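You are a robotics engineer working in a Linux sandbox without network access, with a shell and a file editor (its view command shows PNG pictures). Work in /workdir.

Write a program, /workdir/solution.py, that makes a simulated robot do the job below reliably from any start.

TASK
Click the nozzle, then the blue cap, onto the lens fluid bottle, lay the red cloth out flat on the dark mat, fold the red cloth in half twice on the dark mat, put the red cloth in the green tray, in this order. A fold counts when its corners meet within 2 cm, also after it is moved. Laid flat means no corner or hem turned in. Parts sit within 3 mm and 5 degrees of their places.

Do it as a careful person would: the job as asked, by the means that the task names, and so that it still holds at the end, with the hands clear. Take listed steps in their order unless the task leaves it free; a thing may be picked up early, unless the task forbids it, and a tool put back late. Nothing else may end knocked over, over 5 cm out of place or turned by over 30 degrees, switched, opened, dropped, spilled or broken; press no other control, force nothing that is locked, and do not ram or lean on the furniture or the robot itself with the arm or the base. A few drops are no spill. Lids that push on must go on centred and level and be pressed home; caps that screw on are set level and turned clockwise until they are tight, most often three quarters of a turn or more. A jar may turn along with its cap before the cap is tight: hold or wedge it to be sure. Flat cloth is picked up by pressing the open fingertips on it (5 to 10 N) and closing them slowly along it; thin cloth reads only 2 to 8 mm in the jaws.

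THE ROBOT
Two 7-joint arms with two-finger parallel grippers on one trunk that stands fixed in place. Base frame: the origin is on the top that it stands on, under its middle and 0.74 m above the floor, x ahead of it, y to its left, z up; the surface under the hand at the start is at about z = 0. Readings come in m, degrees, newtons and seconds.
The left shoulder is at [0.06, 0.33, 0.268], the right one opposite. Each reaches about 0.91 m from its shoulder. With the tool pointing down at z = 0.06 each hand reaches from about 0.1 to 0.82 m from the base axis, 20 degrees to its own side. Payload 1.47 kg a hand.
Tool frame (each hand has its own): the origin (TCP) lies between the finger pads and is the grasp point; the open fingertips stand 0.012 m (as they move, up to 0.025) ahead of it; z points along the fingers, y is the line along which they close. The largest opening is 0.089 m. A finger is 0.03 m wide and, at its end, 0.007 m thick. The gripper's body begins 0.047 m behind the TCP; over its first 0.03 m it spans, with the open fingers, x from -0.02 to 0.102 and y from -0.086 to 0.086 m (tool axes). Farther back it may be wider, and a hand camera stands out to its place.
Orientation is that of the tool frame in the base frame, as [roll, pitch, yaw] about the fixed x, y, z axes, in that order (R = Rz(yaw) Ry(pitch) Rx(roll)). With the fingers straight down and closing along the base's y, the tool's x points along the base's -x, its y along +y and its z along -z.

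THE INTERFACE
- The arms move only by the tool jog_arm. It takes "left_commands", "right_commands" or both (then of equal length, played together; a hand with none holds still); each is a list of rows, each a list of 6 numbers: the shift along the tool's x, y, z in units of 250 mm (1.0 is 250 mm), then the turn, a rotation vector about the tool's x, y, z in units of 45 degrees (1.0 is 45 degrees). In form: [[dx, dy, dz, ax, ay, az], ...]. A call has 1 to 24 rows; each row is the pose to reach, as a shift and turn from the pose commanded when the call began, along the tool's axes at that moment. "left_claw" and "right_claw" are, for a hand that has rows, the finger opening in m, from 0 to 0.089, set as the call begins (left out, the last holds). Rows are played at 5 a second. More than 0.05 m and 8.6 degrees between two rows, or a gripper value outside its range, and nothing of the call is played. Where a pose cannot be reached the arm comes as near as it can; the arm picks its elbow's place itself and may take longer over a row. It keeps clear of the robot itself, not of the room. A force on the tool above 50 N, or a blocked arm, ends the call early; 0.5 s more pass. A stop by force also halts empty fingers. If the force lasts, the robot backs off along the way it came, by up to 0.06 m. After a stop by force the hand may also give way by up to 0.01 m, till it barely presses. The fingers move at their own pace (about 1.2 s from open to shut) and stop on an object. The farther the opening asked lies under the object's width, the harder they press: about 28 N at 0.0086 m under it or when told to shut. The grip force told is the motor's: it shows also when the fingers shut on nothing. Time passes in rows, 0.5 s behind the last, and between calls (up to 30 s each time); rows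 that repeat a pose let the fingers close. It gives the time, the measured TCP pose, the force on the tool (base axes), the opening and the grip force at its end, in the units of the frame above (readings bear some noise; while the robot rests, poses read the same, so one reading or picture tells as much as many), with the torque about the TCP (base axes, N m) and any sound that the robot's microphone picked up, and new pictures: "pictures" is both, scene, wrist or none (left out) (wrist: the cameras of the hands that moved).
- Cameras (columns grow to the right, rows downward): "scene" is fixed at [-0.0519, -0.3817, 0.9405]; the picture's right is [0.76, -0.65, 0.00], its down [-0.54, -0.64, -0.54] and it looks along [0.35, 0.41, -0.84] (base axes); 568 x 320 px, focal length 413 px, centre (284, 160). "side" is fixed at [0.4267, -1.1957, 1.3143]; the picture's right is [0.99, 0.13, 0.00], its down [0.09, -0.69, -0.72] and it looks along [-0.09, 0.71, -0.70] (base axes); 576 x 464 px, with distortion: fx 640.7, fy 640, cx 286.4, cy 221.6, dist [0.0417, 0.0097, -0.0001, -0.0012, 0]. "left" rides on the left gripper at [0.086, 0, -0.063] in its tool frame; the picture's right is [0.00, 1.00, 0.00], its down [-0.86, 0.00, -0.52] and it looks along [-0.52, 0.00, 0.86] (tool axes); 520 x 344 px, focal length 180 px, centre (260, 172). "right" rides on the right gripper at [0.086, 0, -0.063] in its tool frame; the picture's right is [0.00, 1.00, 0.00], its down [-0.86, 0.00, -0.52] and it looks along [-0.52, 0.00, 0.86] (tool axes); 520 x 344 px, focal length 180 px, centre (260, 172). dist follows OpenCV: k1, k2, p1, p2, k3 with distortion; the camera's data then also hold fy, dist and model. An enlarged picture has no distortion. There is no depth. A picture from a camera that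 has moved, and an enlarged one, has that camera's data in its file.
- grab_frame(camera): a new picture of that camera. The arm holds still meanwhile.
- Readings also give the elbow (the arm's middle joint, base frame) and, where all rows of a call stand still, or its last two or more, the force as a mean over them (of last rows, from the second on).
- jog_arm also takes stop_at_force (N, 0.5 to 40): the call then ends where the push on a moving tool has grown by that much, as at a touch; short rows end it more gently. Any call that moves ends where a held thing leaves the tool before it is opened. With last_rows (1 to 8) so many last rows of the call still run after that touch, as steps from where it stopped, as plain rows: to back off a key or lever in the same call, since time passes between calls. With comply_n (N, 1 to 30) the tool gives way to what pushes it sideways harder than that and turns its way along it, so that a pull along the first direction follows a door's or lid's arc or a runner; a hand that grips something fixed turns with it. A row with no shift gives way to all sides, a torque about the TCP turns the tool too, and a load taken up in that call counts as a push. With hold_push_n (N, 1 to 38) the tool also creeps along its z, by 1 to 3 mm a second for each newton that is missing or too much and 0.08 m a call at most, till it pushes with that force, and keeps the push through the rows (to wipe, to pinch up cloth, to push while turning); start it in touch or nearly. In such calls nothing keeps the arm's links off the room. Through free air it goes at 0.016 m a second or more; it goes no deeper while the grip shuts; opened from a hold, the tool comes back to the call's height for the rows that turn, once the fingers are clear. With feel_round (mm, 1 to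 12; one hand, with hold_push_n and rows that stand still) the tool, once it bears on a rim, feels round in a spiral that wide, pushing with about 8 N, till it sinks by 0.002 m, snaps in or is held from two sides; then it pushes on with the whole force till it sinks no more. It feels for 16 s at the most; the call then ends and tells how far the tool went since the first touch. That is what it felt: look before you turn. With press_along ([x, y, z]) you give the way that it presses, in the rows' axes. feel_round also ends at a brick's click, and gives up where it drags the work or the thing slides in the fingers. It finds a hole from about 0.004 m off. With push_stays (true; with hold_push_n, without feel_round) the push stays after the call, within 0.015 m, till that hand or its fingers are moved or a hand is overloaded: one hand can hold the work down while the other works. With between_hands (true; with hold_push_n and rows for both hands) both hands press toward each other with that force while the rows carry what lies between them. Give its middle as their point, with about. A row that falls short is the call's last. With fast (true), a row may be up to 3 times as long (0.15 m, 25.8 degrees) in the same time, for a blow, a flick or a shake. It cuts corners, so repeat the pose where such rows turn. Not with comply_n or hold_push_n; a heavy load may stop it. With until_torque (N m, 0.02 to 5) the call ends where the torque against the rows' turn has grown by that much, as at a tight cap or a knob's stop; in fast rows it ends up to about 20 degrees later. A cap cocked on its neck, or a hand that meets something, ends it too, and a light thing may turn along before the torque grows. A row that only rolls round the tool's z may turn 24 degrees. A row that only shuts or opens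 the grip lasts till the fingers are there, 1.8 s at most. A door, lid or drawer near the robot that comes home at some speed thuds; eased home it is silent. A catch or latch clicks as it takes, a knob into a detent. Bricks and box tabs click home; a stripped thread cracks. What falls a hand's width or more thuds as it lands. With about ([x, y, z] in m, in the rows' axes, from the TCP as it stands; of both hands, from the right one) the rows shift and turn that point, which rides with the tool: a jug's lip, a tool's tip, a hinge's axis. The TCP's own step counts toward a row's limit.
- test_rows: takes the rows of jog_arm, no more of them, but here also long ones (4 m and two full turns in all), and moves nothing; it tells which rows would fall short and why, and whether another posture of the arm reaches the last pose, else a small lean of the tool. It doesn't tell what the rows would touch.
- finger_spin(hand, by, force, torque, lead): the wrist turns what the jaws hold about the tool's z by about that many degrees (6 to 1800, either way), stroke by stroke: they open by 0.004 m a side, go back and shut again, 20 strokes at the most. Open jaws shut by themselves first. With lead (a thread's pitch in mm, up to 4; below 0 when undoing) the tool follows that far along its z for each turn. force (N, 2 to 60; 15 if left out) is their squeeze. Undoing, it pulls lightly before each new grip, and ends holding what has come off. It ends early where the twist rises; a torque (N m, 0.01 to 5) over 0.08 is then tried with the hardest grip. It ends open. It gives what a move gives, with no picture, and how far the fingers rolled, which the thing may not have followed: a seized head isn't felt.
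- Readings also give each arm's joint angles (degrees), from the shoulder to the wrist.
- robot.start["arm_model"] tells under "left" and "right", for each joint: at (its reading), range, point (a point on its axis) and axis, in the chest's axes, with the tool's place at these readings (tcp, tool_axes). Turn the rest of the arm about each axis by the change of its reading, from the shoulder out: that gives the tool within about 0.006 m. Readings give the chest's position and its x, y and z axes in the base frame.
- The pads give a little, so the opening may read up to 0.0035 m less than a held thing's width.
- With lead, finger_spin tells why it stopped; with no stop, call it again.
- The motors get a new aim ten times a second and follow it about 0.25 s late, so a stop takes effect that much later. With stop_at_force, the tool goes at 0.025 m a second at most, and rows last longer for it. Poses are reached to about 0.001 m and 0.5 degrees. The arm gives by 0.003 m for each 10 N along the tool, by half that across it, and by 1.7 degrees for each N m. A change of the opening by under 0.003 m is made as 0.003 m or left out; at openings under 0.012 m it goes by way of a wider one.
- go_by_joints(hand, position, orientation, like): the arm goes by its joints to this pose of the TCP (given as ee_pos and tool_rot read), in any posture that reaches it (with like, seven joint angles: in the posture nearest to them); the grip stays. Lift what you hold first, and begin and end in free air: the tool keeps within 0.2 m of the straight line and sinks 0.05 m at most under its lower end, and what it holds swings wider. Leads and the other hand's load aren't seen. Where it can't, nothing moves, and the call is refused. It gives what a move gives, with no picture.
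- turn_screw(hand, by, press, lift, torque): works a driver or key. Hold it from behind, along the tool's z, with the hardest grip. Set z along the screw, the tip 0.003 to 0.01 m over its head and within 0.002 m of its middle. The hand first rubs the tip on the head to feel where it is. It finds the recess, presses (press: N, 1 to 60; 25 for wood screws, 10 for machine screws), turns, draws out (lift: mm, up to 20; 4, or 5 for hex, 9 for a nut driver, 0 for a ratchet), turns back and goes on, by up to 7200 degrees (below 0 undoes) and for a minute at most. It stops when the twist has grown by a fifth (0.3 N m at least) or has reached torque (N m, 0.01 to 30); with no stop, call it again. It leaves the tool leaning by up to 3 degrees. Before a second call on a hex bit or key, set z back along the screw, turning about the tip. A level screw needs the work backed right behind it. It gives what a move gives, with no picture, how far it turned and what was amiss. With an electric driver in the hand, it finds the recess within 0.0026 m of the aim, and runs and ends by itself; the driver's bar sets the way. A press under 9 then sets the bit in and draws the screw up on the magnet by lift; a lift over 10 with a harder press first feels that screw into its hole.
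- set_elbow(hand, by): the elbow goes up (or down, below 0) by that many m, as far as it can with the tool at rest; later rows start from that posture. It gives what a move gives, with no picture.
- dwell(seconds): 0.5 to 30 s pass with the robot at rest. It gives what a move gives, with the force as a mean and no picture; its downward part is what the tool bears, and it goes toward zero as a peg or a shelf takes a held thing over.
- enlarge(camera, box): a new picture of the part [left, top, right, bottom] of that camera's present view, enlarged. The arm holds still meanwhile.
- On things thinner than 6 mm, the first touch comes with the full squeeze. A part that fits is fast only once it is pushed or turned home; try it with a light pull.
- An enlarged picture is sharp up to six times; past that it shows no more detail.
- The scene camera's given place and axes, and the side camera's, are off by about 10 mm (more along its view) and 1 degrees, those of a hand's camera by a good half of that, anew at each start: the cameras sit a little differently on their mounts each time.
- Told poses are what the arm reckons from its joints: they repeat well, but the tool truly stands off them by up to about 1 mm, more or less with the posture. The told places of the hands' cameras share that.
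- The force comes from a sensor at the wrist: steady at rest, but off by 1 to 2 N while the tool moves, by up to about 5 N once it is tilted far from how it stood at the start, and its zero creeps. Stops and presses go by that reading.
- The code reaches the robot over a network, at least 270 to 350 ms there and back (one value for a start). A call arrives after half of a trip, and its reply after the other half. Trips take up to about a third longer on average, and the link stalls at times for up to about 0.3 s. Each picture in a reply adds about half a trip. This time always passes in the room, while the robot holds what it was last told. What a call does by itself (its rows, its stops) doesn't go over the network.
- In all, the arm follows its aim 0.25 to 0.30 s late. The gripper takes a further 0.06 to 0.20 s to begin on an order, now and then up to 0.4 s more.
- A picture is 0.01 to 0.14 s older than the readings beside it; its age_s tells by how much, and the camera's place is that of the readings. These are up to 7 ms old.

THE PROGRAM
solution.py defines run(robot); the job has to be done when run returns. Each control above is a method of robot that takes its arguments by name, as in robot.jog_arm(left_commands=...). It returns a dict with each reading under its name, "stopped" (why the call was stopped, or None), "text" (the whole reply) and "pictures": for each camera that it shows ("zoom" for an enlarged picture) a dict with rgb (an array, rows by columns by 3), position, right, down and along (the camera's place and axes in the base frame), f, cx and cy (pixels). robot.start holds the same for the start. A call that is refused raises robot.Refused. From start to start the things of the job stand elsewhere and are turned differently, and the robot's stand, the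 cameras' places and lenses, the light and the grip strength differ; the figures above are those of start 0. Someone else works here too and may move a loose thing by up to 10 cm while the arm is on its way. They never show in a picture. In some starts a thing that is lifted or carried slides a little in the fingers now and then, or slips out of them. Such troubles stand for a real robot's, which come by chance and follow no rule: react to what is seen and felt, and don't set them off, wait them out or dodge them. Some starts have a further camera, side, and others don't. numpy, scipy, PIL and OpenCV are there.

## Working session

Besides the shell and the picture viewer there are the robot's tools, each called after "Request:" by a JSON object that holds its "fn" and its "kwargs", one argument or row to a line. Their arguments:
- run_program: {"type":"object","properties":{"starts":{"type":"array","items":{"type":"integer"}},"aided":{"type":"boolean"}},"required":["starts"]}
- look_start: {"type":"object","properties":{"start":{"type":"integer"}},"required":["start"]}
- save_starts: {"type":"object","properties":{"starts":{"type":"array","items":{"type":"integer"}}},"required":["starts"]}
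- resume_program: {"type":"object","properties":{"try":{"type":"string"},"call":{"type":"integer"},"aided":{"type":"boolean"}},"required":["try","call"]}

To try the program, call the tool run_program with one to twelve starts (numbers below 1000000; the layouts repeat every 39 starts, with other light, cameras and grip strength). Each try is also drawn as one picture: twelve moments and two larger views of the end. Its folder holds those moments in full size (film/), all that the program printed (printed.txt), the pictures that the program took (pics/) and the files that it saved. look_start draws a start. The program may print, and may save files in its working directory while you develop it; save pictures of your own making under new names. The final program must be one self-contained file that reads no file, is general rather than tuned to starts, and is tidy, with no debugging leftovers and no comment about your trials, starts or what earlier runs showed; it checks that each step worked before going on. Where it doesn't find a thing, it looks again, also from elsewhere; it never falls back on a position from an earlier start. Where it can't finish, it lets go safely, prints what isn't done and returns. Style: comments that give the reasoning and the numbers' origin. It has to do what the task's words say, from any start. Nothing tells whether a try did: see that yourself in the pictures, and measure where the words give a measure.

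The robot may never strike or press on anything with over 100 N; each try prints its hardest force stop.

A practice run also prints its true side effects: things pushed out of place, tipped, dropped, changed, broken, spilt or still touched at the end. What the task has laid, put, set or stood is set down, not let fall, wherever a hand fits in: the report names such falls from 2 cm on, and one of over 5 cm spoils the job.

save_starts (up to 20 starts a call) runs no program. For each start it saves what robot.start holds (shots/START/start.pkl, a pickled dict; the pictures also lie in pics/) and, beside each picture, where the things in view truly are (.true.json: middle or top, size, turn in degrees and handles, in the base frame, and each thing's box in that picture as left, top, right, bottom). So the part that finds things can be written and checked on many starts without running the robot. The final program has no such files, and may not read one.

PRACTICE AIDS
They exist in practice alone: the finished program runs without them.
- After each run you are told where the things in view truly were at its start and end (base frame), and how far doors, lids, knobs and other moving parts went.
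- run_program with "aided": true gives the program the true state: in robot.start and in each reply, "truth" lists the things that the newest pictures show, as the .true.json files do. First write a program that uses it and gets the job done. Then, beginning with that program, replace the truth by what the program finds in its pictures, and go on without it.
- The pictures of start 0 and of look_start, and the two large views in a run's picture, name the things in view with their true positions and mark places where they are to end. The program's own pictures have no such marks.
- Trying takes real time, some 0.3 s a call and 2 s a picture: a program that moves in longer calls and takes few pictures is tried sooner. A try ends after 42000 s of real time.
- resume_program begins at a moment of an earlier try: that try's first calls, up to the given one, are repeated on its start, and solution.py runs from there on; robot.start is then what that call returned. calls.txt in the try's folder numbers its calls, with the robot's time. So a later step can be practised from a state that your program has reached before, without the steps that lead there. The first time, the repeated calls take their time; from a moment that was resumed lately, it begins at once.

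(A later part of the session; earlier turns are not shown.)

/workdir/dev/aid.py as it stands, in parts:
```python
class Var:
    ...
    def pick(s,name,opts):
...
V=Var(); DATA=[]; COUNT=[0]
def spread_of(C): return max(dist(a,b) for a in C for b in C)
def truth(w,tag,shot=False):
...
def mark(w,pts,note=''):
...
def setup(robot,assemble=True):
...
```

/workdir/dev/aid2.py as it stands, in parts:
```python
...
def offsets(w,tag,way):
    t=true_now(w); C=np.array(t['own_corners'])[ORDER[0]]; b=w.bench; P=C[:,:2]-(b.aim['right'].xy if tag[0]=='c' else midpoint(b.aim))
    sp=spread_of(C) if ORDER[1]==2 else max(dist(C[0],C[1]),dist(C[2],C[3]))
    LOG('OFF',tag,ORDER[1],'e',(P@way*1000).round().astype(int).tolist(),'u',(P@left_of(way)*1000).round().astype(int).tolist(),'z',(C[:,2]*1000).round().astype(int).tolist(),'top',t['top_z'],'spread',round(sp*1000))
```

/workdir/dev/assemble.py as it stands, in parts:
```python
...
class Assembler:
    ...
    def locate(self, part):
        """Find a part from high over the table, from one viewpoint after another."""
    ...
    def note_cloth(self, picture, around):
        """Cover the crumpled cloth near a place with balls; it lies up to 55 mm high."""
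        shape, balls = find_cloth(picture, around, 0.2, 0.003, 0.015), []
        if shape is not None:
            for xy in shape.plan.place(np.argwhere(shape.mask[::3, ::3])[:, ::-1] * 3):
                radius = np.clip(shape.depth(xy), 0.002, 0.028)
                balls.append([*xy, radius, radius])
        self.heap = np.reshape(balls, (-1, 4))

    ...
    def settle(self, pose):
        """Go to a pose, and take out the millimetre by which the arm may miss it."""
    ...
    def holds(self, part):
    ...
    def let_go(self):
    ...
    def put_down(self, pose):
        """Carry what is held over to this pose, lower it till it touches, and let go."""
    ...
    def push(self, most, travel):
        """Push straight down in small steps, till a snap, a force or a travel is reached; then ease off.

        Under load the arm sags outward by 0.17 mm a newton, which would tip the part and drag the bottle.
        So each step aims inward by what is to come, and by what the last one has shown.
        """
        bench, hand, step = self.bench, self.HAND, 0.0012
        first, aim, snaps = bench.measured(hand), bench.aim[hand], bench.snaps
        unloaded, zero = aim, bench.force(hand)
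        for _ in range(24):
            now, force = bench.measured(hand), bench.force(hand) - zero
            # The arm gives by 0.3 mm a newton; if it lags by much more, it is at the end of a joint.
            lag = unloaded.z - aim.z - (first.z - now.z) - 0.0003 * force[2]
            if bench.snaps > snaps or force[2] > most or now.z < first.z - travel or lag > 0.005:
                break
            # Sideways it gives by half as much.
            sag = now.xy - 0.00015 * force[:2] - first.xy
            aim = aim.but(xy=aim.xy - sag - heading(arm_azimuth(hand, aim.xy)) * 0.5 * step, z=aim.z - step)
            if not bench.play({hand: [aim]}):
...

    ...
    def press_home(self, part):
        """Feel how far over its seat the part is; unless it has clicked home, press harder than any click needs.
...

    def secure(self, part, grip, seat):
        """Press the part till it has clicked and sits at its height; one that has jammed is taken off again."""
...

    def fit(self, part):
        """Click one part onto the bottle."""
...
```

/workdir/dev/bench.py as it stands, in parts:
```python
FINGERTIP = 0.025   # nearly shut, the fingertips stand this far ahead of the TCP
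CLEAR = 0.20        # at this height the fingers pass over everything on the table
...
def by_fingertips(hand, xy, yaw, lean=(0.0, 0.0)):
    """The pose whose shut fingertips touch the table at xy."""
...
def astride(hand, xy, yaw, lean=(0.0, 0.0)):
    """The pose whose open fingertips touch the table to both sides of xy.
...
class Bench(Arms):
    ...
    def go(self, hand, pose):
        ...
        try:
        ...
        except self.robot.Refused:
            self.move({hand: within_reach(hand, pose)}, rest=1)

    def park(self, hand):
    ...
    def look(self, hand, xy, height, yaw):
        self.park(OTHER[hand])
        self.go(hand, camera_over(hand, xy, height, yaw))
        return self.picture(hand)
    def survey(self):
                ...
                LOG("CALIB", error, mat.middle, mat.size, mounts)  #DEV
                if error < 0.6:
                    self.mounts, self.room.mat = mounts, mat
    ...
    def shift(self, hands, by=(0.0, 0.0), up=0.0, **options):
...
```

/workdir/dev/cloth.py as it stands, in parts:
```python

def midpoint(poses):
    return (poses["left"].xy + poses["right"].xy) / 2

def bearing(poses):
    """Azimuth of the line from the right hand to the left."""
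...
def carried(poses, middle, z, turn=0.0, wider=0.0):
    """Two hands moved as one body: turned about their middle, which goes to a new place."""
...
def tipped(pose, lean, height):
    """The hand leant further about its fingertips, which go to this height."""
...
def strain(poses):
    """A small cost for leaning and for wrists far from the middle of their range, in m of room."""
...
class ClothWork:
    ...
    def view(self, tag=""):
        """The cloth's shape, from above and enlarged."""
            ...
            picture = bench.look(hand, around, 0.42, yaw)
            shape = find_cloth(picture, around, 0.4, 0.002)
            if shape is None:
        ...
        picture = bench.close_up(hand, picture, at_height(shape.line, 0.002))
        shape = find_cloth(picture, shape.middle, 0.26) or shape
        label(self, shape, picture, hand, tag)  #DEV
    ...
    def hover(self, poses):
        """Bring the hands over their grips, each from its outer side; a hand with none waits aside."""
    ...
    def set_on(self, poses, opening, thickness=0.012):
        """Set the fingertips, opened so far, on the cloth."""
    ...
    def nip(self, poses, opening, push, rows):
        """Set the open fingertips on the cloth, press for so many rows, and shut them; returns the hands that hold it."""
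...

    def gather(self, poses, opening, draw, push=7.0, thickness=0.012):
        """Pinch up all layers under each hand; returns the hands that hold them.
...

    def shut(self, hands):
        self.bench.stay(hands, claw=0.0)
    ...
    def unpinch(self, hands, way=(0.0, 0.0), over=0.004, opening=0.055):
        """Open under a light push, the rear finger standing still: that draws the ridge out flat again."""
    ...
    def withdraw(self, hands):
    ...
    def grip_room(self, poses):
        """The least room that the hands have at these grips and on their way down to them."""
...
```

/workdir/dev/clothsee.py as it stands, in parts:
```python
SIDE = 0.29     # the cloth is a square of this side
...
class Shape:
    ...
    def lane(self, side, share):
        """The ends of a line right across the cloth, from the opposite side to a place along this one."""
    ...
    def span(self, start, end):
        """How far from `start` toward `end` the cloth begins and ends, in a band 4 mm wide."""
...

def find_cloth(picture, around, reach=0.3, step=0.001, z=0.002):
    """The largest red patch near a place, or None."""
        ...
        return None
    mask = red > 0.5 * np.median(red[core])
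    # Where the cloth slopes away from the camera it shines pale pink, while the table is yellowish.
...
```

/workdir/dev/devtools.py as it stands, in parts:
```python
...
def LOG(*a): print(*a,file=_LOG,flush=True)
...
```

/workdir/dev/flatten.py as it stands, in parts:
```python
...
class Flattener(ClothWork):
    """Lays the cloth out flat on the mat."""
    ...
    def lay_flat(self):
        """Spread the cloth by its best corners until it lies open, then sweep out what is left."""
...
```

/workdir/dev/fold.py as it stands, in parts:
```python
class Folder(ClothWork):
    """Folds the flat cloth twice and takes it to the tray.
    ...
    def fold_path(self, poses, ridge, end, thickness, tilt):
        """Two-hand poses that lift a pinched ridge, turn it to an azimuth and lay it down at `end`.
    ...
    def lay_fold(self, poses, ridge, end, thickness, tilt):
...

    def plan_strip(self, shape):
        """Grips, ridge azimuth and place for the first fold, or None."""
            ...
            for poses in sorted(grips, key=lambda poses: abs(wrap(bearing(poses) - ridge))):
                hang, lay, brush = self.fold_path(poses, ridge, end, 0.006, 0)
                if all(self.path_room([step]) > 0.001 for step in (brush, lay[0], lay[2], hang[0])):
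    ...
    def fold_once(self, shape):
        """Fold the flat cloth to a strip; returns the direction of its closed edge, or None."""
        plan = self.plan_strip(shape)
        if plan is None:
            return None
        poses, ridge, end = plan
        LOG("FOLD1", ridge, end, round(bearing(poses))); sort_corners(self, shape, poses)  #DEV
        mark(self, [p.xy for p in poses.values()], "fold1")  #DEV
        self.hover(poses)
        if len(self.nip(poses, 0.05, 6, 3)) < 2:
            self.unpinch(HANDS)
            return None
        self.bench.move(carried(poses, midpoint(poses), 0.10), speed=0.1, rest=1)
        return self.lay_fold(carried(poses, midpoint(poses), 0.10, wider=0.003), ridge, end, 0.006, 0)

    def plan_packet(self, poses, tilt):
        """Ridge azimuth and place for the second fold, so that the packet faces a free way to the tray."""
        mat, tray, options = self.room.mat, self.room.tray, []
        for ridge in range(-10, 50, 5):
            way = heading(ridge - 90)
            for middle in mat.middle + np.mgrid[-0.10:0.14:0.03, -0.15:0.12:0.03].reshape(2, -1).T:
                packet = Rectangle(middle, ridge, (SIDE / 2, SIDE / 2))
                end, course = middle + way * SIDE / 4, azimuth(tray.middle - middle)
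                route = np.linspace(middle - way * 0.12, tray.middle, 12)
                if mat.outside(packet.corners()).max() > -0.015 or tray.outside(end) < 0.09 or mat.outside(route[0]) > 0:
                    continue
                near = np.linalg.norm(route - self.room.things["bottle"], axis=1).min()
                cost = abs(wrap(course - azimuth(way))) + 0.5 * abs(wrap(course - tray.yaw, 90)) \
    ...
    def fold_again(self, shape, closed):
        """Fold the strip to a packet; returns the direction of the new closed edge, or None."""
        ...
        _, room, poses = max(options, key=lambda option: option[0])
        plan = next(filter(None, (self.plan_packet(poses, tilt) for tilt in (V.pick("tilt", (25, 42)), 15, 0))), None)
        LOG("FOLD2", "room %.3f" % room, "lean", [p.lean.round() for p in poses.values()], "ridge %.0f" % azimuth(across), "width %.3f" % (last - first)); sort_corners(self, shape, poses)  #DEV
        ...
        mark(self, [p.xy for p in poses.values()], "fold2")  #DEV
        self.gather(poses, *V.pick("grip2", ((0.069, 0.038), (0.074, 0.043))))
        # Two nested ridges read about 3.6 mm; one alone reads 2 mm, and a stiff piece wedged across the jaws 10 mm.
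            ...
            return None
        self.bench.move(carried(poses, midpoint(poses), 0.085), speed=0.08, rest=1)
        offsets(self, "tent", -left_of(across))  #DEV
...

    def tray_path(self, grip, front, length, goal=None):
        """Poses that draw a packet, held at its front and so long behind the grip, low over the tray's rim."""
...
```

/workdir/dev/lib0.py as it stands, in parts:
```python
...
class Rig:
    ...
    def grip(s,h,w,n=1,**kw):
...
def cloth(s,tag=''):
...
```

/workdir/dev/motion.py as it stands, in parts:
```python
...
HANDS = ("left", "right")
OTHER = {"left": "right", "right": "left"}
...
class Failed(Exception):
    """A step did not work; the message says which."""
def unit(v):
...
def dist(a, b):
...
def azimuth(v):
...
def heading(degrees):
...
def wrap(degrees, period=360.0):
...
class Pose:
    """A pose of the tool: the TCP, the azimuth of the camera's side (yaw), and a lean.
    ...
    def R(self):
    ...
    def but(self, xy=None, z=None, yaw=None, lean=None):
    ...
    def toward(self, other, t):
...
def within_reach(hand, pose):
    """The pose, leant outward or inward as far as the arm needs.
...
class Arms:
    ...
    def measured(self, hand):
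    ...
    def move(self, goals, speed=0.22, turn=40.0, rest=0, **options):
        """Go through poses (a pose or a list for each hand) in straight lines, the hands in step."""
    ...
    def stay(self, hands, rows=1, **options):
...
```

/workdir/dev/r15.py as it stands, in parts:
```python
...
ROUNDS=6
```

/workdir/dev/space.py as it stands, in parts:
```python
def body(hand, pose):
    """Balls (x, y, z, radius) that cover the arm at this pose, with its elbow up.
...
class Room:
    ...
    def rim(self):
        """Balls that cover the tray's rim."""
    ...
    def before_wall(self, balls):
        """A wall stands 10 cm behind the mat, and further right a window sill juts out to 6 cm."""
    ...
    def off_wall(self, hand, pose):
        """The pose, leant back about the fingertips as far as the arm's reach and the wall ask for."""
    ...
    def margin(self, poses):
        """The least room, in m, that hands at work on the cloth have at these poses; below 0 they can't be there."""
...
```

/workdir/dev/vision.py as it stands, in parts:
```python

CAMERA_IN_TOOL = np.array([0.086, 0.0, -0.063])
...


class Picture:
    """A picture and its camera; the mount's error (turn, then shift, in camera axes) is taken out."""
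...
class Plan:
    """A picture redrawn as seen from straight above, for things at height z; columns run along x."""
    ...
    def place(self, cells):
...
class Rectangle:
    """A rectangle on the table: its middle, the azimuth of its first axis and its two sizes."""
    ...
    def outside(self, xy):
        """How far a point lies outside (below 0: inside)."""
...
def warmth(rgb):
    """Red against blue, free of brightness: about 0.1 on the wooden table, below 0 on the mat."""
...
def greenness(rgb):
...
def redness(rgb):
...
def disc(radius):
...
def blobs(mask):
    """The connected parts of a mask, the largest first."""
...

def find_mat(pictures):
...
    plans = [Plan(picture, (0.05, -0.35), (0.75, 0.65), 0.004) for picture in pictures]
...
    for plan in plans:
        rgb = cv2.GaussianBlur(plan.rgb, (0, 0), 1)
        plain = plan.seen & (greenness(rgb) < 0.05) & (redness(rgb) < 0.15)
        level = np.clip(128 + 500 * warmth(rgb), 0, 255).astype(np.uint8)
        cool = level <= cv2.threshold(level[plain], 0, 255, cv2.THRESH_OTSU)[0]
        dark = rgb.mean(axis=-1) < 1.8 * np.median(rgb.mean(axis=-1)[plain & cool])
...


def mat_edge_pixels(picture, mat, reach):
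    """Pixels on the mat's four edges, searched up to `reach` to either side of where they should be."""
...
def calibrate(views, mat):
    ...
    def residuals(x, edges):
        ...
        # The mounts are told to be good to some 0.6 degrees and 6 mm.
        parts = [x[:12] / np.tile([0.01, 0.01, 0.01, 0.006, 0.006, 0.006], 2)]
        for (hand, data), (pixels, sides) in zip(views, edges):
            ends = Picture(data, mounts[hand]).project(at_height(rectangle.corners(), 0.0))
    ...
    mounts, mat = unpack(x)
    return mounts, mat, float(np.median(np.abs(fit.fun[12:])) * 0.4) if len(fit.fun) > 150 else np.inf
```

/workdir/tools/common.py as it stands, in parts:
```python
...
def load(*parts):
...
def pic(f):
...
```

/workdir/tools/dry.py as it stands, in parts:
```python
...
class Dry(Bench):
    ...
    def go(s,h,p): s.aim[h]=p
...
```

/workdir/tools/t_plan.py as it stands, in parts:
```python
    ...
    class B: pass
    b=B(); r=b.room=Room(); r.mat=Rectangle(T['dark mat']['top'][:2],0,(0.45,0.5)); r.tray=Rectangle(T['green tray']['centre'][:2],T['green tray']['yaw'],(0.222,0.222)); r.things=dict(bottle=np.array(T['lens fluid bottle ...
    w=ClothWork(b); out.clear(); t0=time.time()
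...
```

View /workdir/views/s.png

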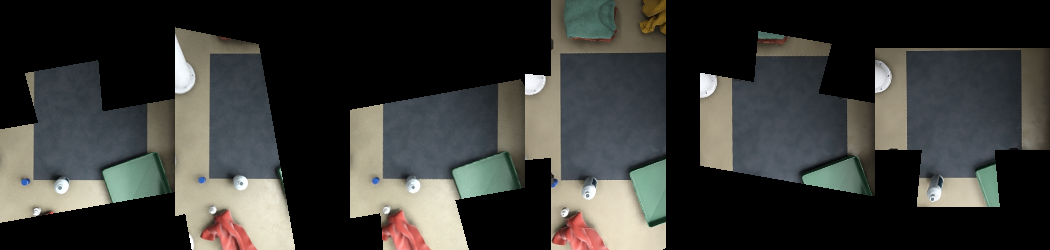

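```bash
cd /workdir && python3 - <<'E'
import re
s=open('dev/vision.py').read()
old=s[s.index('def find_mat(pictures):'):s.index('def mat_edge_pixels')]
new='''def find_mat(pictures):
    """The mat, roughly: the place where a rectangle of its size covers most of what is both dark and cool."""
    plans = [Plan(picture, (0.05, -0.35), (0.75, 0.65), 0.004) for picture in pictures]
    votes = np.zeros(plans[0].seen.shape, np.float32)
    for plan in plans:
        rgb = cv2.GaussianBlur(plan.rgb, (0, 0), 1)
        plain = plan.seen & (greenness(rgb) < 0.05) & (redness(rgb) < 0.15)
        level = np.clip(128 + 500 * warmth(rgb), 0, 255).astype(np.uint8)
        cool = level <= cv2.threshold(level[plain], 0, 255, cv2.THRESH_OTSU)[0]
        dark = rgb.mean(axis=-1) < 1.8 * np.median(rgb.mean(axis=-1)[plain & cool])
        votes += np.where(cool & dark, 1, -1) * plain
    offsets, fits = np.moveaxis(np.mgrid[-90:91, -90:91][::-1], 0, -1) * plans[0].step, []
    for yaw in range(-10, 11, 2):
        stencil = (Rectangle((0, 0), yaw, MAT_SIZE).outside(offsets) < 0).astype(np.float32)
        cover = cv2.filter2D(np.sign(votes), -1, stencil / stencil.sum(), borderType=cv2.BORDER_CONSTANT)
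        _, share, _, cell = cv2.minMaxLoc(cover)
        fits.append((share, Rectangle(plans[0].place(cell), yaw, MAT_SIZE)))
    share, mat = max(fits, key=lambda fit: fit[0])
    return mat if share > 0.5 else None


'''
s=s.replace(old,new).replace("CAMERA_IN_TOOL = np.array([0.086, 0.0, -0.063])\n","CAMERA_IN_TOOL = np.array([0.086, 0.0, -0.063])\nMAT_SIZE = (0.45, 0.50)\n")
open('dev/vision.py','w').write(s)
E
cat > tools/t_mat.py <<'E'
import sys; sys.path.insert(0,'/workdir/tools')
from common import *
g=load('motion','vision'); 
for d in sorted(glob.glob('/workdir/runs/03[3-9]*')):
    fs=[f for f in sorted(glob.glob(d+'/pics/0*.png')) if not os.path.basename(f).startswith('000')][:6]
    if not os.path.exists(d+'/calib.pkl') or [f.split('_')[-1][0] for f in fs]!=list('rrrlll'): continue
    P=[g['Picture'](pic(f)) for f in fs]
    m=g['find_mat'](P); c=pickle.load(open(d+'/calib.pkl','rb'))
    e=np.abs(m.middle-c[1]).max()
    if e>0.01 or m.yaw: 
        mo,mm,err=g['calibrate']([(h,p.data) for h,p in zip(['right']*3+['left']*3,P)],m)
        print(d[-14:],m.middle.round(3),m.yaw,c[1].round(3),'->',mm.middle.round(3),mm.size.round(3),round(err,2))
    else: print('.',end='')
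E
time python3 tools/t_mat.py
```

```text
..ns/033_start11 [0.402 0.226] -2.0 [0.404 0.23 ] -> [0.404 0.23 ] [0.448 0.497] 0.09
ns/033_start12 [0.354 0.226] 2.0 [0.356 0.231] -> [0.356 0.231] [0.45 0.5 ] 0.1
..ns/033_start15 [0.358 0.126] -2.0 [0.356 0.129] -> [0.356 0.129] [0.45  0.499] 0.12
..uns/033_start6 [0.406 0.078] -2.0 [0.405 0.08 ] -> [0.405 0.08 ] [0.452 0.502] 0.1
...ns/034_start11 [0.402 0.226] -2.0 [0.404 0.23 ] -> [0.404 0.23 ] [0.448 0.498] 0.1
ns/034_start12 [0.354 0.226] 2.0 [0.355 0.231] -> [0.355 0.231] [0.45  0.501] 0.1
...uns/034_start2 [0.398 0.134] 2.0 [0.403 0.131] -> [0.403 0.131] [0.451 0.501] 0.11
.....uns/037_start1 [0.354 0.23 ] 2.0 [0.356 0.23 ] -> [0.356 0.23 ] [0.451 0.5  ] 0.09
..ns/037_start15 [0.358 0.126] -2.0 [0.355 0.129] -> [0.356 0.129] [0.449 0.499] 0.12
.ns/037_start20 [0.354 0.23 ] -2.0 [0.354 0.23 ] -> [0.354 0.23 ] [0.449 0.499] 0.11
ns/037_start24 [0.35 0.23] -2.0 [0.355 0.23 ] -> [0.355 0.229] [0.447 0.497] 0.1
ns/037_start27 [0.354 0.23 ] -2.0 [0.355 0.231] -> [0.356 0.231] [0.449 0.499] 0.07
ns/037_start31 [0.406 0.174] -2.0 [0.403 0.18 ] -> [0.404 0.181] [0.449 0.498] 0.09
.uns/037_start6 [0.406 0.078] -2.0 [0.405 0.08 ] -> [0.405 0.08 ] [0.452 0.502] 0.1
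.uns/039_start1 [0.354 0.23 ] 2.0 [0.356 0.229] -> [0.356 0.23 ] [0.45 0.5 ] 0.08
.ns/039_start11 [0.402 0.226] -2.0 [0.404 0.23 ] -> [0.404 0.23 ] [0.448 0.498] 0.09
.ns/039_start15 [0.358 0.126] -2.0 [0.355 0.129] -> [0.356 0.129] [0.449 0.499] 0.12
.ns/039_start20 [0.354 0.23 ] -2.0 [0.354 0.23 ] -> [0.354 0.23 ] [0.449 0.499] 0.12
....uns/039_start9 [0.41  0.182] 0.0 [0.83 0.1 ] -> [0.406 0.18 ] [0.447 0.497] 0.1
real	0m27.456s
user	0m21.293s
sys	0m0.641s
```

```bash
cd /workdir && for d in runs/04[0-3]*; do grep -h -E "^(SPEC|PULLED|PINCH|OFF (before|hung|laid|released))" $d/log.txt | cut -c1-150; done 2>/dev/null | tail -48
```

```text
SPEC opL=.05,opR=.05,F=9,H=.02,pull=2,stop=.0055
OFF before 2 e [149, 151, -141, -149] u [-68, -70, -69, -61]
PULLED 11 up 19 wL 0.0036
PINCH [(0.0036, 7.2), (0.0104, 27.7)]
OFF hung 2 e [-5, 2, -5, -24] u [-22, -66, -71, -19] z [1, 28, 48, 1] top 0.179 spread 73
OFF laid 2 e [-174, -139, -127, -175] u [-23, -70, -77, -20] z [3, 4, 12, 3] top 0.031 spread 75
OFF released 2 e [-168, -132, -120, -168] u [-24, -70, -77, -20] z [2, 4, 11, 3] top 0.03 spread 75
SPEC opL=.044,opR=.04,F=9,H=.02,pull=2,stop=.0055
OFF before 2 e [149, 151, -141, -149] u [-68, -71, -69, -61]
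PULLED 6 up 19 wL 0.0029
PINCH [(0.0029, 27.8), (0.0032, 27.7)]
OFF hung 2 e [-4, -1, -17, -15] u [-70, -70, -64, -64] z [31, 33, 39, 30] top 0.181 spread 18
OFF laid 2 e [-139, -133, -142, -146] u [-70, -73, -64, -67] z [2, 1, 9, 2] top 0.029 spread 15
OFF released 2 e [-133, -127, -135, -140] u [-70, -73, -64, -67] z [2, 1, 9, 2] top 0.016 spread 15
SPEC opL=.044,opR=.034,F=9,H=.04,pull=2,stop=.0055
OFF before 2 e [149, 151, -141, -149] u [-68, -71, -69, -61]
PULLED 4 up 39 wL 0.0021
PINCH [(0.0021, 28.3), (0.0, 18.8)]
OFF hung 2 e [0, 12, -53, -52] u [24, 19, 8, 37] z [1, 1, 1, 1] top 0.174 spread 67
OFF laid 2 e [-149, -140, -178, -187] u [22, 4, -4, 19] z [1, 1, 12, 9] top 0.035 spread 50
OFF released 2 e [-142, -133, -172, -181] u [22, 5, -4, 19] z [1, 1, 12, 9] top 0.035 spread 51
SPEC opL=.044,opR=.044,F=9,H=.04,pull=2,stop=.024,lift=.002
OFF before 2 e [149, 151, -141, -149] u [-68, -71, -69, -61]
PULLED 6 up 40 wL 0.004
PINCH [(0.004, 3.9), (0.0036, 28.1)]
OFF hung 2 e [1, 1, -6, -4] u [-63, -70, -59, -60] z [32, 34, 39, 28] top 0.181 spread 14
OFF laid 2 e [-138, -131, -139, -145] u [-69, -74, -66, -68] z [1, 1, 8, 1] top 0.029 spread 15
OFF released 2 e [-132, -125, -134, -140] u [-68, -73, -65, -68] z [2, 1, 8, 3] top 0.017 spread 16
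```

```bash
cd /workdir && cp dev/fold.py dev/fold_v3.py && cp dev/cloth.py dev/cloth_v3.py && python3 - <<'E'
def sub(f,a,b,n=1):
    s=open(f).read(); assert s.count(a)>=1,(f,a); open(f,'w').write(s.replace(a,b) if n==0 else s.replace(a,b,n))
def between(f,a,b,new):
    s=open(f).read(); i=s.index(a); j=s.index(b,i) if b else len(s); open(f,'w').write(s[:i]+new+s[j:])
# --- survey
sub('dev/vision.py',"""        parts = [x[:12] / np.tile([0.01, 0.01, 0.01, 0.006, 0.006, 0.006], 2)]
""","""        parts = [x[:12] / np.tile([0.01, 0.01, 0.01, 0.006, 0.006, 0.006], 2), (rectangle.size - MAT_SIZE) / 0.001]
""")
sub('dev/vision.py',"fit.fun[12:]","fit.fun[14:]")
sub('dev/bench.py',"if error < 0.6:","if error < 0.6 and dist(mat.size, MAT_SIZE) < 0.015:")
sub('dev/bench.py',"""        self.park(OTHER[hand])
        self.go(hand, camera_over""","""        if self.room.mat is not None:
            # The walls behind the mat and to its left leave no room to look from farther out.
            xy = np.minimum(xy, self.room.mat.middle + (0.17, 0.25))
        self.park(OTHER[hand])
        self.go(hand, camera_over""")
sub('dev/bench.py',"""            self.move({hand: within_reach(hand, pose)}, rest=1)
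""","""            if self.room.mat is None or self.room.before_wall(body(hand, within_reach(hand, pose))) > 0:
                self.move({hand: within_reach(hand, pose)}, rest=1, stop_at_force=15)
""")
# --- cloth finding
between('dev/clothsee.py','def find_cloth(','    mask = red > 0.5','''def find_cloth(picture, mat, around, reach, step=0.001, z=0.002):
    """The largest red patch near a place, or None. Other clothes lie left of the mat and don't count."""
    plan = Plan(picture, np.asarray(around) - reach, np.asarray(around) + reach, step, z)
    rgb = cv2.GaussianBlur(plan.rgb, (0, 0), 0.7)
    red = redness(rgb) * plan.seen
    patches = blobs(cv2.morphologyEx((red > 0.2).astype(np.uint8), cv2.MORPH_OPEN, disc(2)))
    core = next((patch for patch in itertools.islice(patches, 3)
                 if np.all(plan.place(np.argwhere(patch).mean(axis=0)[::-1]) < mat.middle + 0.28)), None)
    if core is None or core.sum() * step ** 2 < 0.004:
        return None
''')
sub('dev/cloth.py',"find_cloth(picture, around, 0.4, 0.002)","find_cloth(picture, mat, around, 0.4, 0.002)")
sub('dev/cloth.py',"find_cloth(picture, shape.middle, 0.26)","find_cloth(picture, mat, shape.middle, 0.26)")
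sub('dev/assemble.py',"find_cloth(picture, around, 0.2, 0.003, 0.015)","find_cloth(picture, self.room.mat, around, 0.2, 0.003, 0.015)")
# --- assembly
between('dev/assemble.py','        unloaded, zero = aim, bench.force(hand)','            # Sideways it gives','''        unloaded, zero, progress = aim, bench.force(hand), []
        for _ in range(40):
            now, force = bench.measured(hand), bench.force(hand) - zero
            # Each step brings its travel or 2 N more; if four bring neither, the arm is at the end of a joint.
            progress.append((first.z - now.z) / step + force[2] / 2)
            stalled = len(progress) > 5 and progress[-1] < progress[-5] + 1
            if bench.snaps > snaps or force[2] > most or now.z < first.z - travel or stalled:
                break
''')
between('dev/assemble.py','    def secure(','    def fit(','''    def take_off(self, part, grip, seat):
        """Lift a jammed part off the bottle and put it back on the table. True if it came off."""
        bench, hand = self.bench, self.HAND
        seat = seat.but(xy=self.room.things["bottle"] - seat.R[:2, 2] * 0.021)
        bench.move({hand: seat.but(z=0.165)}, speed=0.15, rest=3)
        unloaded = bench.force(hand)[2]
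        if self.settle(seat):
            bench.stay([hand], claw=0.0)
            bench.shift([hand], up=0.016, speed=0.03, rest=3)
            LOG("TAKEOFF", bench.force(hand)[2] - unloaded)  #DEV
            # The full bottle weighs about 1 N, a small part next to nothing.
            if self.holds(part) and bench.force(hand)[2] > unloaded - 0.5:
                self.put_down(grip)
                return True
            bench.shift([hand], up=-0.018, speed=0.008, stop_at_force=3)
        self.let_go()
        return False

    def secure(self, part, grip, seat):
        """Press the part till it has clicked and sits at its height. False if it is not on the bottle any more."""
        for count in range(1, 10):
            over = self.press_home(part)
            if over is None:
                self.locate(self.bottle)
            elif over < -0.0025:
                return False
            elif over < 0.0025 and (self.bench.snaps > self.snaps or count >= 3):
                # Pressed three times with more than any click needs, it has clicked unheard.
                return True
            if count % 3 == 0 and (over is None or self.take_off(part, grip, seat)):
                return False
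        raise Failed(f"the {part.name} is stuck on the bottle short of its seat")

''')
# --- pinches
between('dev/cloth.py','    def gather(','    def shut(','''    def draw_in(self, poses, push, steps=3):
        """Close the fingers in steps along the cloth, under a push that has built up before."""
        for opening in np.linspace(RIDGE, 0.0055, steps + 1)[1:]:
            self.bench.move({hand: pose.but(z=self.bench.aim[hand].z) for hand, pose in poses.items()},
                            rest=1, hold_push_n=push, claw=opening)

''')
sub('dev/cloth.py',"\ndef midpoint(poses):","""
# The cloth bends in lengths of about 15 mm. Fingers set this far apart raise a sharp ridge even when
# they stand 7 mm off; from 50 mm a piece may wedge flat across the jaws, and at 34 mm none rises.
RIDGE = 0.043


def midpoint(poses):""")
between('dev/fold.py','        self.hover(poses)\n        if len(self.nip(poses, 0.05','    def plan_packet','''        self.hover(poses)
        self.set_on(poses, RIDGE)
        self.bench.stay(HANDS, 3, hold_push_n=7)
        self.draw_in(poses, 7)
        self.shut(HANDS)
        if not self.ridges(0.0008, 0.0008):
            return None
        self.bench.move(carried(poses, midpoint(poses), 0.10), speed=0.1, rest=1)
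        offsets(self, "tent", heading(bearing(poses) - 90))  #DEV
        return self.lay_fold(carried(poses, midpoint(poses), 0.10, wider=0.003), ridge, end, 0.006, tilt)

    def ridges(self, *least):
        """Whether the left and the right jaws read at least so much, and neither is wedged; if not, they let go."""
        if all(low <= self.bench.opening(hand) < 0.006 for hand, low in zip(HANDS, least)):
            return True
        self.unpinch(HANDS, over=0.006, opening=0.05)
        return False

''')
sub('dev/fold.py',"def plan_strip(self, shape):","def plan_strip(self, shape, tilt):")
sub('dev/fold.py',"self.fold_path(poses, ridge, end, 0.006, 0)","self.fold_path(poses, ridge, end, 0.006, tilt)")
sub('dev/fold.py',"""        plan = self.plan_strip(shape)
        if plan is None:
""","""        for tilt in (V.pick("tilt1", (0, 30)), 0):
            plan = self.plan_strip(shape, tilt)
            if plan is not None:
                break
        else:
""")
sub('dev/fold.py','LOG("FOLD1", ridge, end, round(bearing(poses)))','LOG("FOLD1", ridge, end, round(bearing(poses)), "tilt", tilt)')
sub('dev/fold.py','(V.pick("tilt", (25, 42)), 15, 0)','(V.pick("tilt", (25, 40)), 15, 0)')
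between('dev/fold.py','        self.gather(poses, *V.pick','        self.bench.move(carried(poses, midpoint(poses), 0.085)','''        self.pinch_strip(poses, across)
        # Two nested ridges read about 3.3 mm and one alone 2 mm; at the closed edge the layers can't part.
        if not self.ridges(0.0015, 0.0026):
            return None
''')
between('dev/fold.py','    def tray_path(',None,'''    def pinch_strip(self, poses, across):
        """Pinch both layers of the strip: the left hand at its closed edge, the right at its open one.

        At the open edge the lower layer would stay behind. So the left hand goes first and pulls its
        ridge lightly, which makes both layers rise alike between the right hand's fingers.
        """
        bench = self.bench
        self.hover(poses)
        self.set_on(poses, RIDGE)
        bench.stay(["right"], 3, hold_push_n=9)
        bench.stay(["left"], 3, hold_push_n=7)
        self.draw_in({"left": poses["left"]}, 7, 2)
        bench.stay(["left"], claw=0.0)
        bench.shift(["left"], up=0.025, speed=0.05, stop_at_force=2.5)
        bench.shift(["left"], across * 0.015, speed=0.01, stop_at_force=2)
        self.draw_in({"right": poses["right"]}, 9)
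        bench.stay(["right"], claw=0.0)
        bench.move({hand: pose.but(z=0.05) for hand, pose in poses.items()}, speed=0.06, rest=1)
        LOG("PINCH", [(h, bench.opening(h), bench.reading[h + "_grasp_force"]) for h in HANDS])  #DEV

    @staticmethod
    def closed_side(shape, front):
        return max(range(4), key=lambda side: unit(np.diff(shape.lane(side, 0.5), axis=0)[0]) @ front)

    def tug(self, shape, front, shares, run, floor=0.0):
        """Draw folded cloth a little way by its closed edge, flat, so that every layer is pulled straight."""
        bench, side, options = self.bench, self.closed_side(shape, front), []
        front = unit(np.diff(shape.lane(side, 0.5), axis=0)[0])
        inset = V.pick("inset", (0.007, 0.012))
        places = [back + unit(edge - back) * (shape.span(back, edge)[1] - inset)
                  for back, edge in (shape.lane(side, share) for share in shares)]
        for hands in itertools.permutations(HANDS, len(places)):
            for turns in itertools.product((90, -90), repeat=len(places)):
                poses = {hand: by_fingertips(hand, xy, azimuth(front) + turn) for hand, xy, turn in zip(hands, places, turns)}
                last = {hand: pose.but(xy=pose.xy + front * run) for hand, pose in poses.items()}
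                room = min(self.grip_room(poses), self.grip_room(last))
                options.append((min(room, 0.015) - strain(poses), room, poses, last))
        _, room, poses, last = max(options, key=lambda option: option[0])
        LOG("TUG room %.3f" % room, list(poses), run)  #DEV
        if room < -0.003:
            return False
        mark(self, places, "tug")  #DEV
        offsets(self, "t0", front)  #DEV
        self.hover(poses)
        self.set_on(poses, 0.0, 0.014 + floor)
        bench.stay(poses, 2, hold_push_n=2.5)
        bench.move({hand: pose.but(z=bench.aim[hand].z) for hand, pose in last.items()}, speed=0.03, rest=1, hold_push_n=2.5)
        self.withdraw(poses)
        offsets(self, "t1", front)  #DEV
        return True

    def tray_path(self, grip, front, length, tilt):
        """Poses that draw a packet, held at its front and so long behind the grip, low over the tray's rim."""
        tray, way = self.room.tray, unit(self.room.tray.middle - grip.xy)
        turn, path = wrap(azimuth(way) - azimuth(front)), []
        for xy in np.linspace(grip.xy, tray.middle + way * (length / 2 - 0.015), 16)[1:]:
            # Lower than 0.08 m the packet snags on the rim and takes the light tray along.
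            run, coming = dist(xy, grip.xy), (xy - tray.middle) @ way < 0
            z = min(0.05 + run * 0.6, np.interp(tray.outside(xy), (-0.1, -0.04), (0.05, 0.10)) if coming else 0.05)
            pose = Pose(xy, z, grip.yaw + turn * (1 - np.exp(-run / 0.1)))
            path.append(self.room.off_wall("right", tipped(pose, -way * tilt * min(run / 0.15, 1), z - FINGERTIP)))
        return path[:-1] + [path[-1].but(z=path[-1].z - 0.005)], way

    def to_tray(self, shape, front):
        """Take the packet by the middle of its closed edge and draw it into the tray; returns that way, or None."""
        bench, hand = self.bench, "right"
        back, edge = shape.lane(self.closed_side(shape, front), 0.5)
        front = unit(edge - back)
        first, last = shape.span(back, edge)
        opening, options = 0.045, []
        for turn, tilt in itertools.product((90, -90), (V.pick("tilt3", (0, 30)), 0)):
            # One finger stands off the cloth and scoops the edge up against the other, which stays where it is.
            pose = astride(hand, back + front * (last - 0.0165), azimuth(front) + turn, -front * 6)
            shut = pose.but(xy=pose.xy - front * (opening - 0.0055) / 2)
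            path, way = self.tray_path(shut, front, (shut.xy - back) @ front - first, tilt)
            room = min(self.room.margin({hand: step}) for step in [pose] + path)
            options.append((min(room, 0.003) + room / 100 + tilt / 20000, room, pose, shut, path, way, tilt))
        _, room, pose, shut, path, way, tilt = max(options, key=lambda option: option[0])
        mark(self, [pose.xy], "carry"); LOG("CARRY room %.3f" % room, "tilt", tilt, "lean", path[-1].lean)  #DEV
        if room < -0.005:
            return None
        offsets(self, "c0", front)  #DEV
        self.hover({hand: pose})
        self.set_on({hand: pose}, opening, 0.018)
        bench.stay([hand], 3, hold_push_n=7)
        for share in (0.25, 0.5, 0.75, 1.0):
            bench.move({hand: pose.toward(shut, share).but(z=bench.aim[hand].z)},
                       rest=1, hold_push_n=7, claw=opening - share * (opening - 0.0055))
        if not self.shut([hand]):
            self.unpinch([hand])
            return None
        offsets(self, "c1", front)  #DEV
        bench.move({hand: path}, speed=0.06, rest=1)
        offsets(self, "c2", way)  #DEV
        bench.stay([hand], 2, claw=0.022)
        clear = path[-1].but(xy=path[-1].xy + way * 0.015, z=0.05)
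        bench.move({hand: [self.room.off_wall(hand, step) for step in (clear, clear.but(z=CLEAR, lean=(0, 0)))]}, speed=0.1)
        offsets(self, "c3", way)  #DEV
        self.room.things["cloth"] = path[-1].xy - way * 0.06
        return way
''')
E
cat > dev/r17.py <<'E'
def lanes(fo,sh,front):
    s=fo.closed_side(sh,front); f=lambda side,sh_:round(1000*np.ptp(sh.span(*sh.lane(side%4,sh_))))
    LOG('LANES along',[f(s,x) for x in (.04,.25,.5,.75,.96)],'across(from open)',[f(s+1,x) for x in (.94,.75,.5,.25,.08)],'area %.3f'%(sh.area/SIDE**2))
def run(robot):
    out=[]
    try:
        b=setup(robot,ASSEMBLE); fl=Flattener(b); fo=Folder(b); LOG('PLACE',fl.place)
        for cycle in range(CYCLES):
            if time.time()-_T0>LIMIT: break
            n0=COUNT[0]; sh=fl.lay_flat(); LOG('STAGE flat',COUNT[0]-n0); out.append('flat%d'%(COUNT[0]-n0))
            closed=fo.fold_once(sh)
            if closed is None: LOG('STAGE fold1 none'); out.append('none1'); continue
            for k in range(3):
                sh=fo.view(tag='strip'); LOG('STAGE fold1'); front=None; lanes(fo,sh,closed)
                if not (0.115<sh.sides.min() and np.sort(sh.sides)[1]<0.17 and np.sort(sh.sides)[2]>0.26): out.append('badstrip'); break
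                if k==0 and V.pick('tug1',(0,1,1)) and fo.tug(sh,closed,(0.17,0.83),0.025): sh=fo.view(tag='strip'); lanes(fo,sh,closed)
                front=fo.fold_again(sh,closed)
                if front is not None: break
                LOG('STAGE fold2 none'); out.append('none2')
            if front is None: continue
            def look(tag,code):
                sh=fo.view(tag=tag); LOG('STAGE',tag,'spread %.0f'%(1000*spread_of(sh.C))); out.append(code+'%.0f'%(1000*spread_of(sh.C))); lanes(fo,sh,front); return sh
            sh=look('packet','P')
            if sh.sides.max()>0.19: continue
            if fo.tug(sh,front,(V.pick('share',(0.5,0.35)),),0.03): sh=look('tugged','t')
            way=fo.to_tray(sh,front)
            if way is None: out.append('nocarry'); continue
            front=way; sh=look('tray','T')
            if sh.sides.max()<0.19 and fo.tug(sh,front,(0.5,),0.02,0.004): sh=look('traytug','t')
            T=b.robot.truth['green tray']; b.room.tray=Rectangle(T['centre'][:2],T['yaw'],(0.222,0.222))
    except (Failed,robot.Refused) as e: LOG('EXC',repr(e)[:300]); out.append('EXC')
    except Exception: LOG('EXC',traceback.format_exc()); out.append('BUG')
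    print(*out)
CYCLES=3; LIMIT=1300; ROUNDS=20; ASSEMBLE=True
E
sed -i "s/(b.aim\['right'\].xy if tag\[0\]=='c' else midpoint(b.aim))/(b.aim['right'].xy if tag[0]=='c' else np.zeros(2) if tag in ('t0','t1') else midpoint(b.aim))/" dev/aid2.py
./build.sh motion vision space clothsee things bench assemble cloth flatten fold devtools aid aid2 aid3 r17; cat tools/dry.py; grep -n "def margin" -A12 dev/space.py | tail -4
```

```text
import sys,json,glob,time,os,pickle,collections
os.chdir('/tmp'); g={}; exec(open('/workdir/solution.py').read(),g); globals().update(g)
out=[]; g['LOG']=lambda *a:out.append(' '.join(map(str,a)))
for n in ('mark','offsets','sort_corners','keep'): g[n]=lambda *a,**k:None
g['DEEP']=0.04
class Dry(Bench):
    def __init__(s,start):
        T={}
        for f in glob.glob(f'/workdir/shots/{start%39}/pics/*.true.json'):
            for t in json.load(open(f))['things']: T[t['name']]=t
        r=s.room=Room(); r.mat=Rectangle(T['dark mat']['top'][:2],0,(0.44,0.49)); r.tray=Rectangle(T['green tray']['centre'][:2],T['green tray']['yaw'],(0.222,0.222)); r.things=dict(bottle=np.array(T['lens fluid bottle']['centre'][:2]),cloth=0)
        s.parking={'left':Pose((0.26,max(0.48,r.mat.middle[1]+0.36)),0.28,10),'right':Pose((0.33,-0.27),0.30,0)}; s.aim=dict(s.parking); s.worst=1; s.reading=collections.defaultdict(float)
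    def play(s,paths,claw=None,**o):
        for i in range(0,len(next(iter(paths.values()))),2):
            m=s.room.margin({**s.aim,**{h:p[i] for h,p in paths.items()}})
            if m<s.worst: s.worst=m; s.at={h:(p[i].p.round(2),round(p[i].yaw)) for h,p in paths.items()}
        for h,p in paths.items(): s.aim[h]=p[-1]
        return True
    def go(s,h,p): s.aim[h]=p
    def touch(s,h,p,t=0): s.aim[h]=p
    def opening(s,h): return 0.003
if __name__=='__main__':
  for f in sorted(glob.glob('/workdir/runs/%s*/data.pkl'%sys.argv[1])):
    st=int(f.split('start')[1].split('/')[0]); row=[]
    for d in pickle.load(open(f,'rb')):
        if 'mid' not in d: continue
        sh=find_cloth(Picture(d['pic'],d['mount']),d['mid'],0.26); C=np.array(d['truth']['own_corners'])
        for t in sh.tips: q=np.linalg.norm(C[:,:2]-t.xy,axis=1); t.k=int(np.argmin(q)) if q.min()<0.011 else None
        b=Dry(st); fl=Flattener(b); fo=Folder(b); out.clear(); t0=time.time()
        if d['tag']=='strip': r='F2'+[l for l in out if l.startswith('PACKET')][0][6:] if fo.fold_again(sh,heading(35)) is not None else 'noF2'
        elif d['tag']=='packet': r='T' if fo.to_tray(sh,heading(-60),'Sc') else 'noT'
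        elif d['tag']=='flat':
            it=iter([sh]); fl.view=lambda tag:next(it)
            try: fl.lay_flat(); r='F1' if fo.fold_once(sh) is not None else 'noF1'
            except StopIteration:
                p=[l for l in out if l.startswith(('PAIR','SWEEP'))]; r=('sw' if p[-1].startswith('SW') else 'p'+''.join(x[0] for x in p[-1].split()[1:3])+('o' if 'True' in p[-1] else '')) if p else 'fetch'
        else: continue
        row.append('%.2f:%s%s%s'%(d['truth']['lies_open'],r,'{%d}'%(time.time()-t0) if time.time()-t0>4 else '','(%d)'%(b.worst*1000) if b.worst<-0.005 else ''))
        if b.worst<-0.008 and len(sys.argv)>2: print('    ',row[-1],b.at)
    print(st,*row)
72-                     gap(balls[hand], post(self.things["bottle"], 0.08, 0.026)) - 0.01]
73-            if pose.z < 0.055:
74-                room += [abs(self.tray.outside(pose.xy)) - 0.025, gap(balls[hand][1:9], self.rim())]
75-        return min(room)
```

```bash
cd /workdir && python3 - <<'E'
s=open('tools/dry.py').read()
s=s.replace("sh=find_cloth(Picture(d['pic'],d['mount']),d['mid'],0.26)","b=Dry(st); sh=find_cloth(Picture(d['pic'],d['mount']),b.room.mat,d['mid'],0.26)")
s=s.replace("""r='F2'+[l for l in out if l.startswith('PACKET')][0][6:] if fo.fold_again(sh,heading(35)) is not None else 'noF2'""","""r=('t' if fo.tug(sh,heading(35),(.17,.83),.025) else '-')+('F2' if fo.fold_again(sh,heading(35)) is not None else 'noF2')""")
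s=s.replace("r='T' if fo.to_tray(sh,heading(-60),'Sc') else 'noT'","r=('t' if fo.tug(sh,heading(-60),(.5,),.03) else '-')+('T'+[l for l in out if l.startswith('CARRY')][0][10:] if fo.to_tray(sh,heading(-60)) is not None else 'noT')")
s=s.replace("elif d['tag']=='flat':","elif d['tag']=='tray': r='tt' if fo.tug(sh,heading(-60),(.5,),.02,.004) else 'nott'\n        elif d['tag']=='flat':")
s=s.replace("(0.44,0.49)","(0.45,0.5)")
open('tools/dry.py','w').write(s)
E
time python3 tools/dry.py 037 2>&1 | cut -c1-420
```

```text
1 0.29:p3h 0.37:p2h 0.73:p21 0.93:sw 0.95:sw 0.97:F1 0.50:tF2 0.27:tT 0.006 tilt 0 lean [0. 0.] 0.21:tt
10 0.31:p3h 0.54:p01 0.95:sw 0.97:F1 0.50:tF2 0.27:tT 0.003 tilt 30 lean [14.4653 27.2559] 0.27:tt
13 0.31:p3h 0.53:p32 0.94:sw 0.96:sw 0.98:F1 0.51:tF2 0.46:tF2 0.46:p02 0.95:sw 0.97:sw 0.98:p03o 0.80:p2N 0.80:sw 0.82:p21 0.82:sw 0.84:sw 0.84:sw 0.85:sw
15 0.31:p3h 0.67:p01 0.95:sw 0.96:F1 0.51:tF2 0.27:tT 0.005 tilt 30 lean [-8.5571 21.8497] 0.24:tt
17 0.30:p2h(-9) 0.59:p32 0.77:p30 0.88:sw 0.92:sw 0.94:sw 0.95:sw 0.97:sw 0.98:F1 0.52:tF2 0.46:tF2
20 0.31:p3h 0.48:p32 0.85:sw 0.95:sw 0.97:sw 0.97:sw 0.98:F1 0.51:tF2 0.47:tF2 0.29:tT 0.010 tilt 0 lean [0. 0.] 0.22:tt
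27 0.27:p3h 0.33:p3h 0.45:pN2 0.48:p32 0.95:sw 0.96:F1 0.51:tF2 0.28:tT 0.004 tilt 0 lean [0. 0.] 0.27:nott
31 0.27:pN2 0.26:p2h 0.60:p0N 0.90:sw 0.92:sw 0.92:sw 0.93:sw 0.93:sw 0.93:sw 0.79:sw 0.80:p21
5 0.28:p3h 0.28:p3h 0.71:p12 0.73:p01 0.76:pN1 0.87:sw 0.88:sw 0.90:sw 0.91:sw 0.92:sw 0.91:sw
6 0.29:p3h(-6) 0.23:p3h 0.56:p3N 0.53:pN2 0.77:p30 0.90:sw 0.91:sw 0.92:sw 0.94:sw 0.94:sw 0.95:sw
8 0.31:p3h 0.38:p2h 0.70:p12 0.95:sw 0.96:sw 0.98:F1 0.51:tF2 0.28:tT 0.006 tilt 30 lean [ 2.2578 27.1595] 0.24:tt
real	0m49.860s
user	0m46.067s
sys	0m1.369s
```

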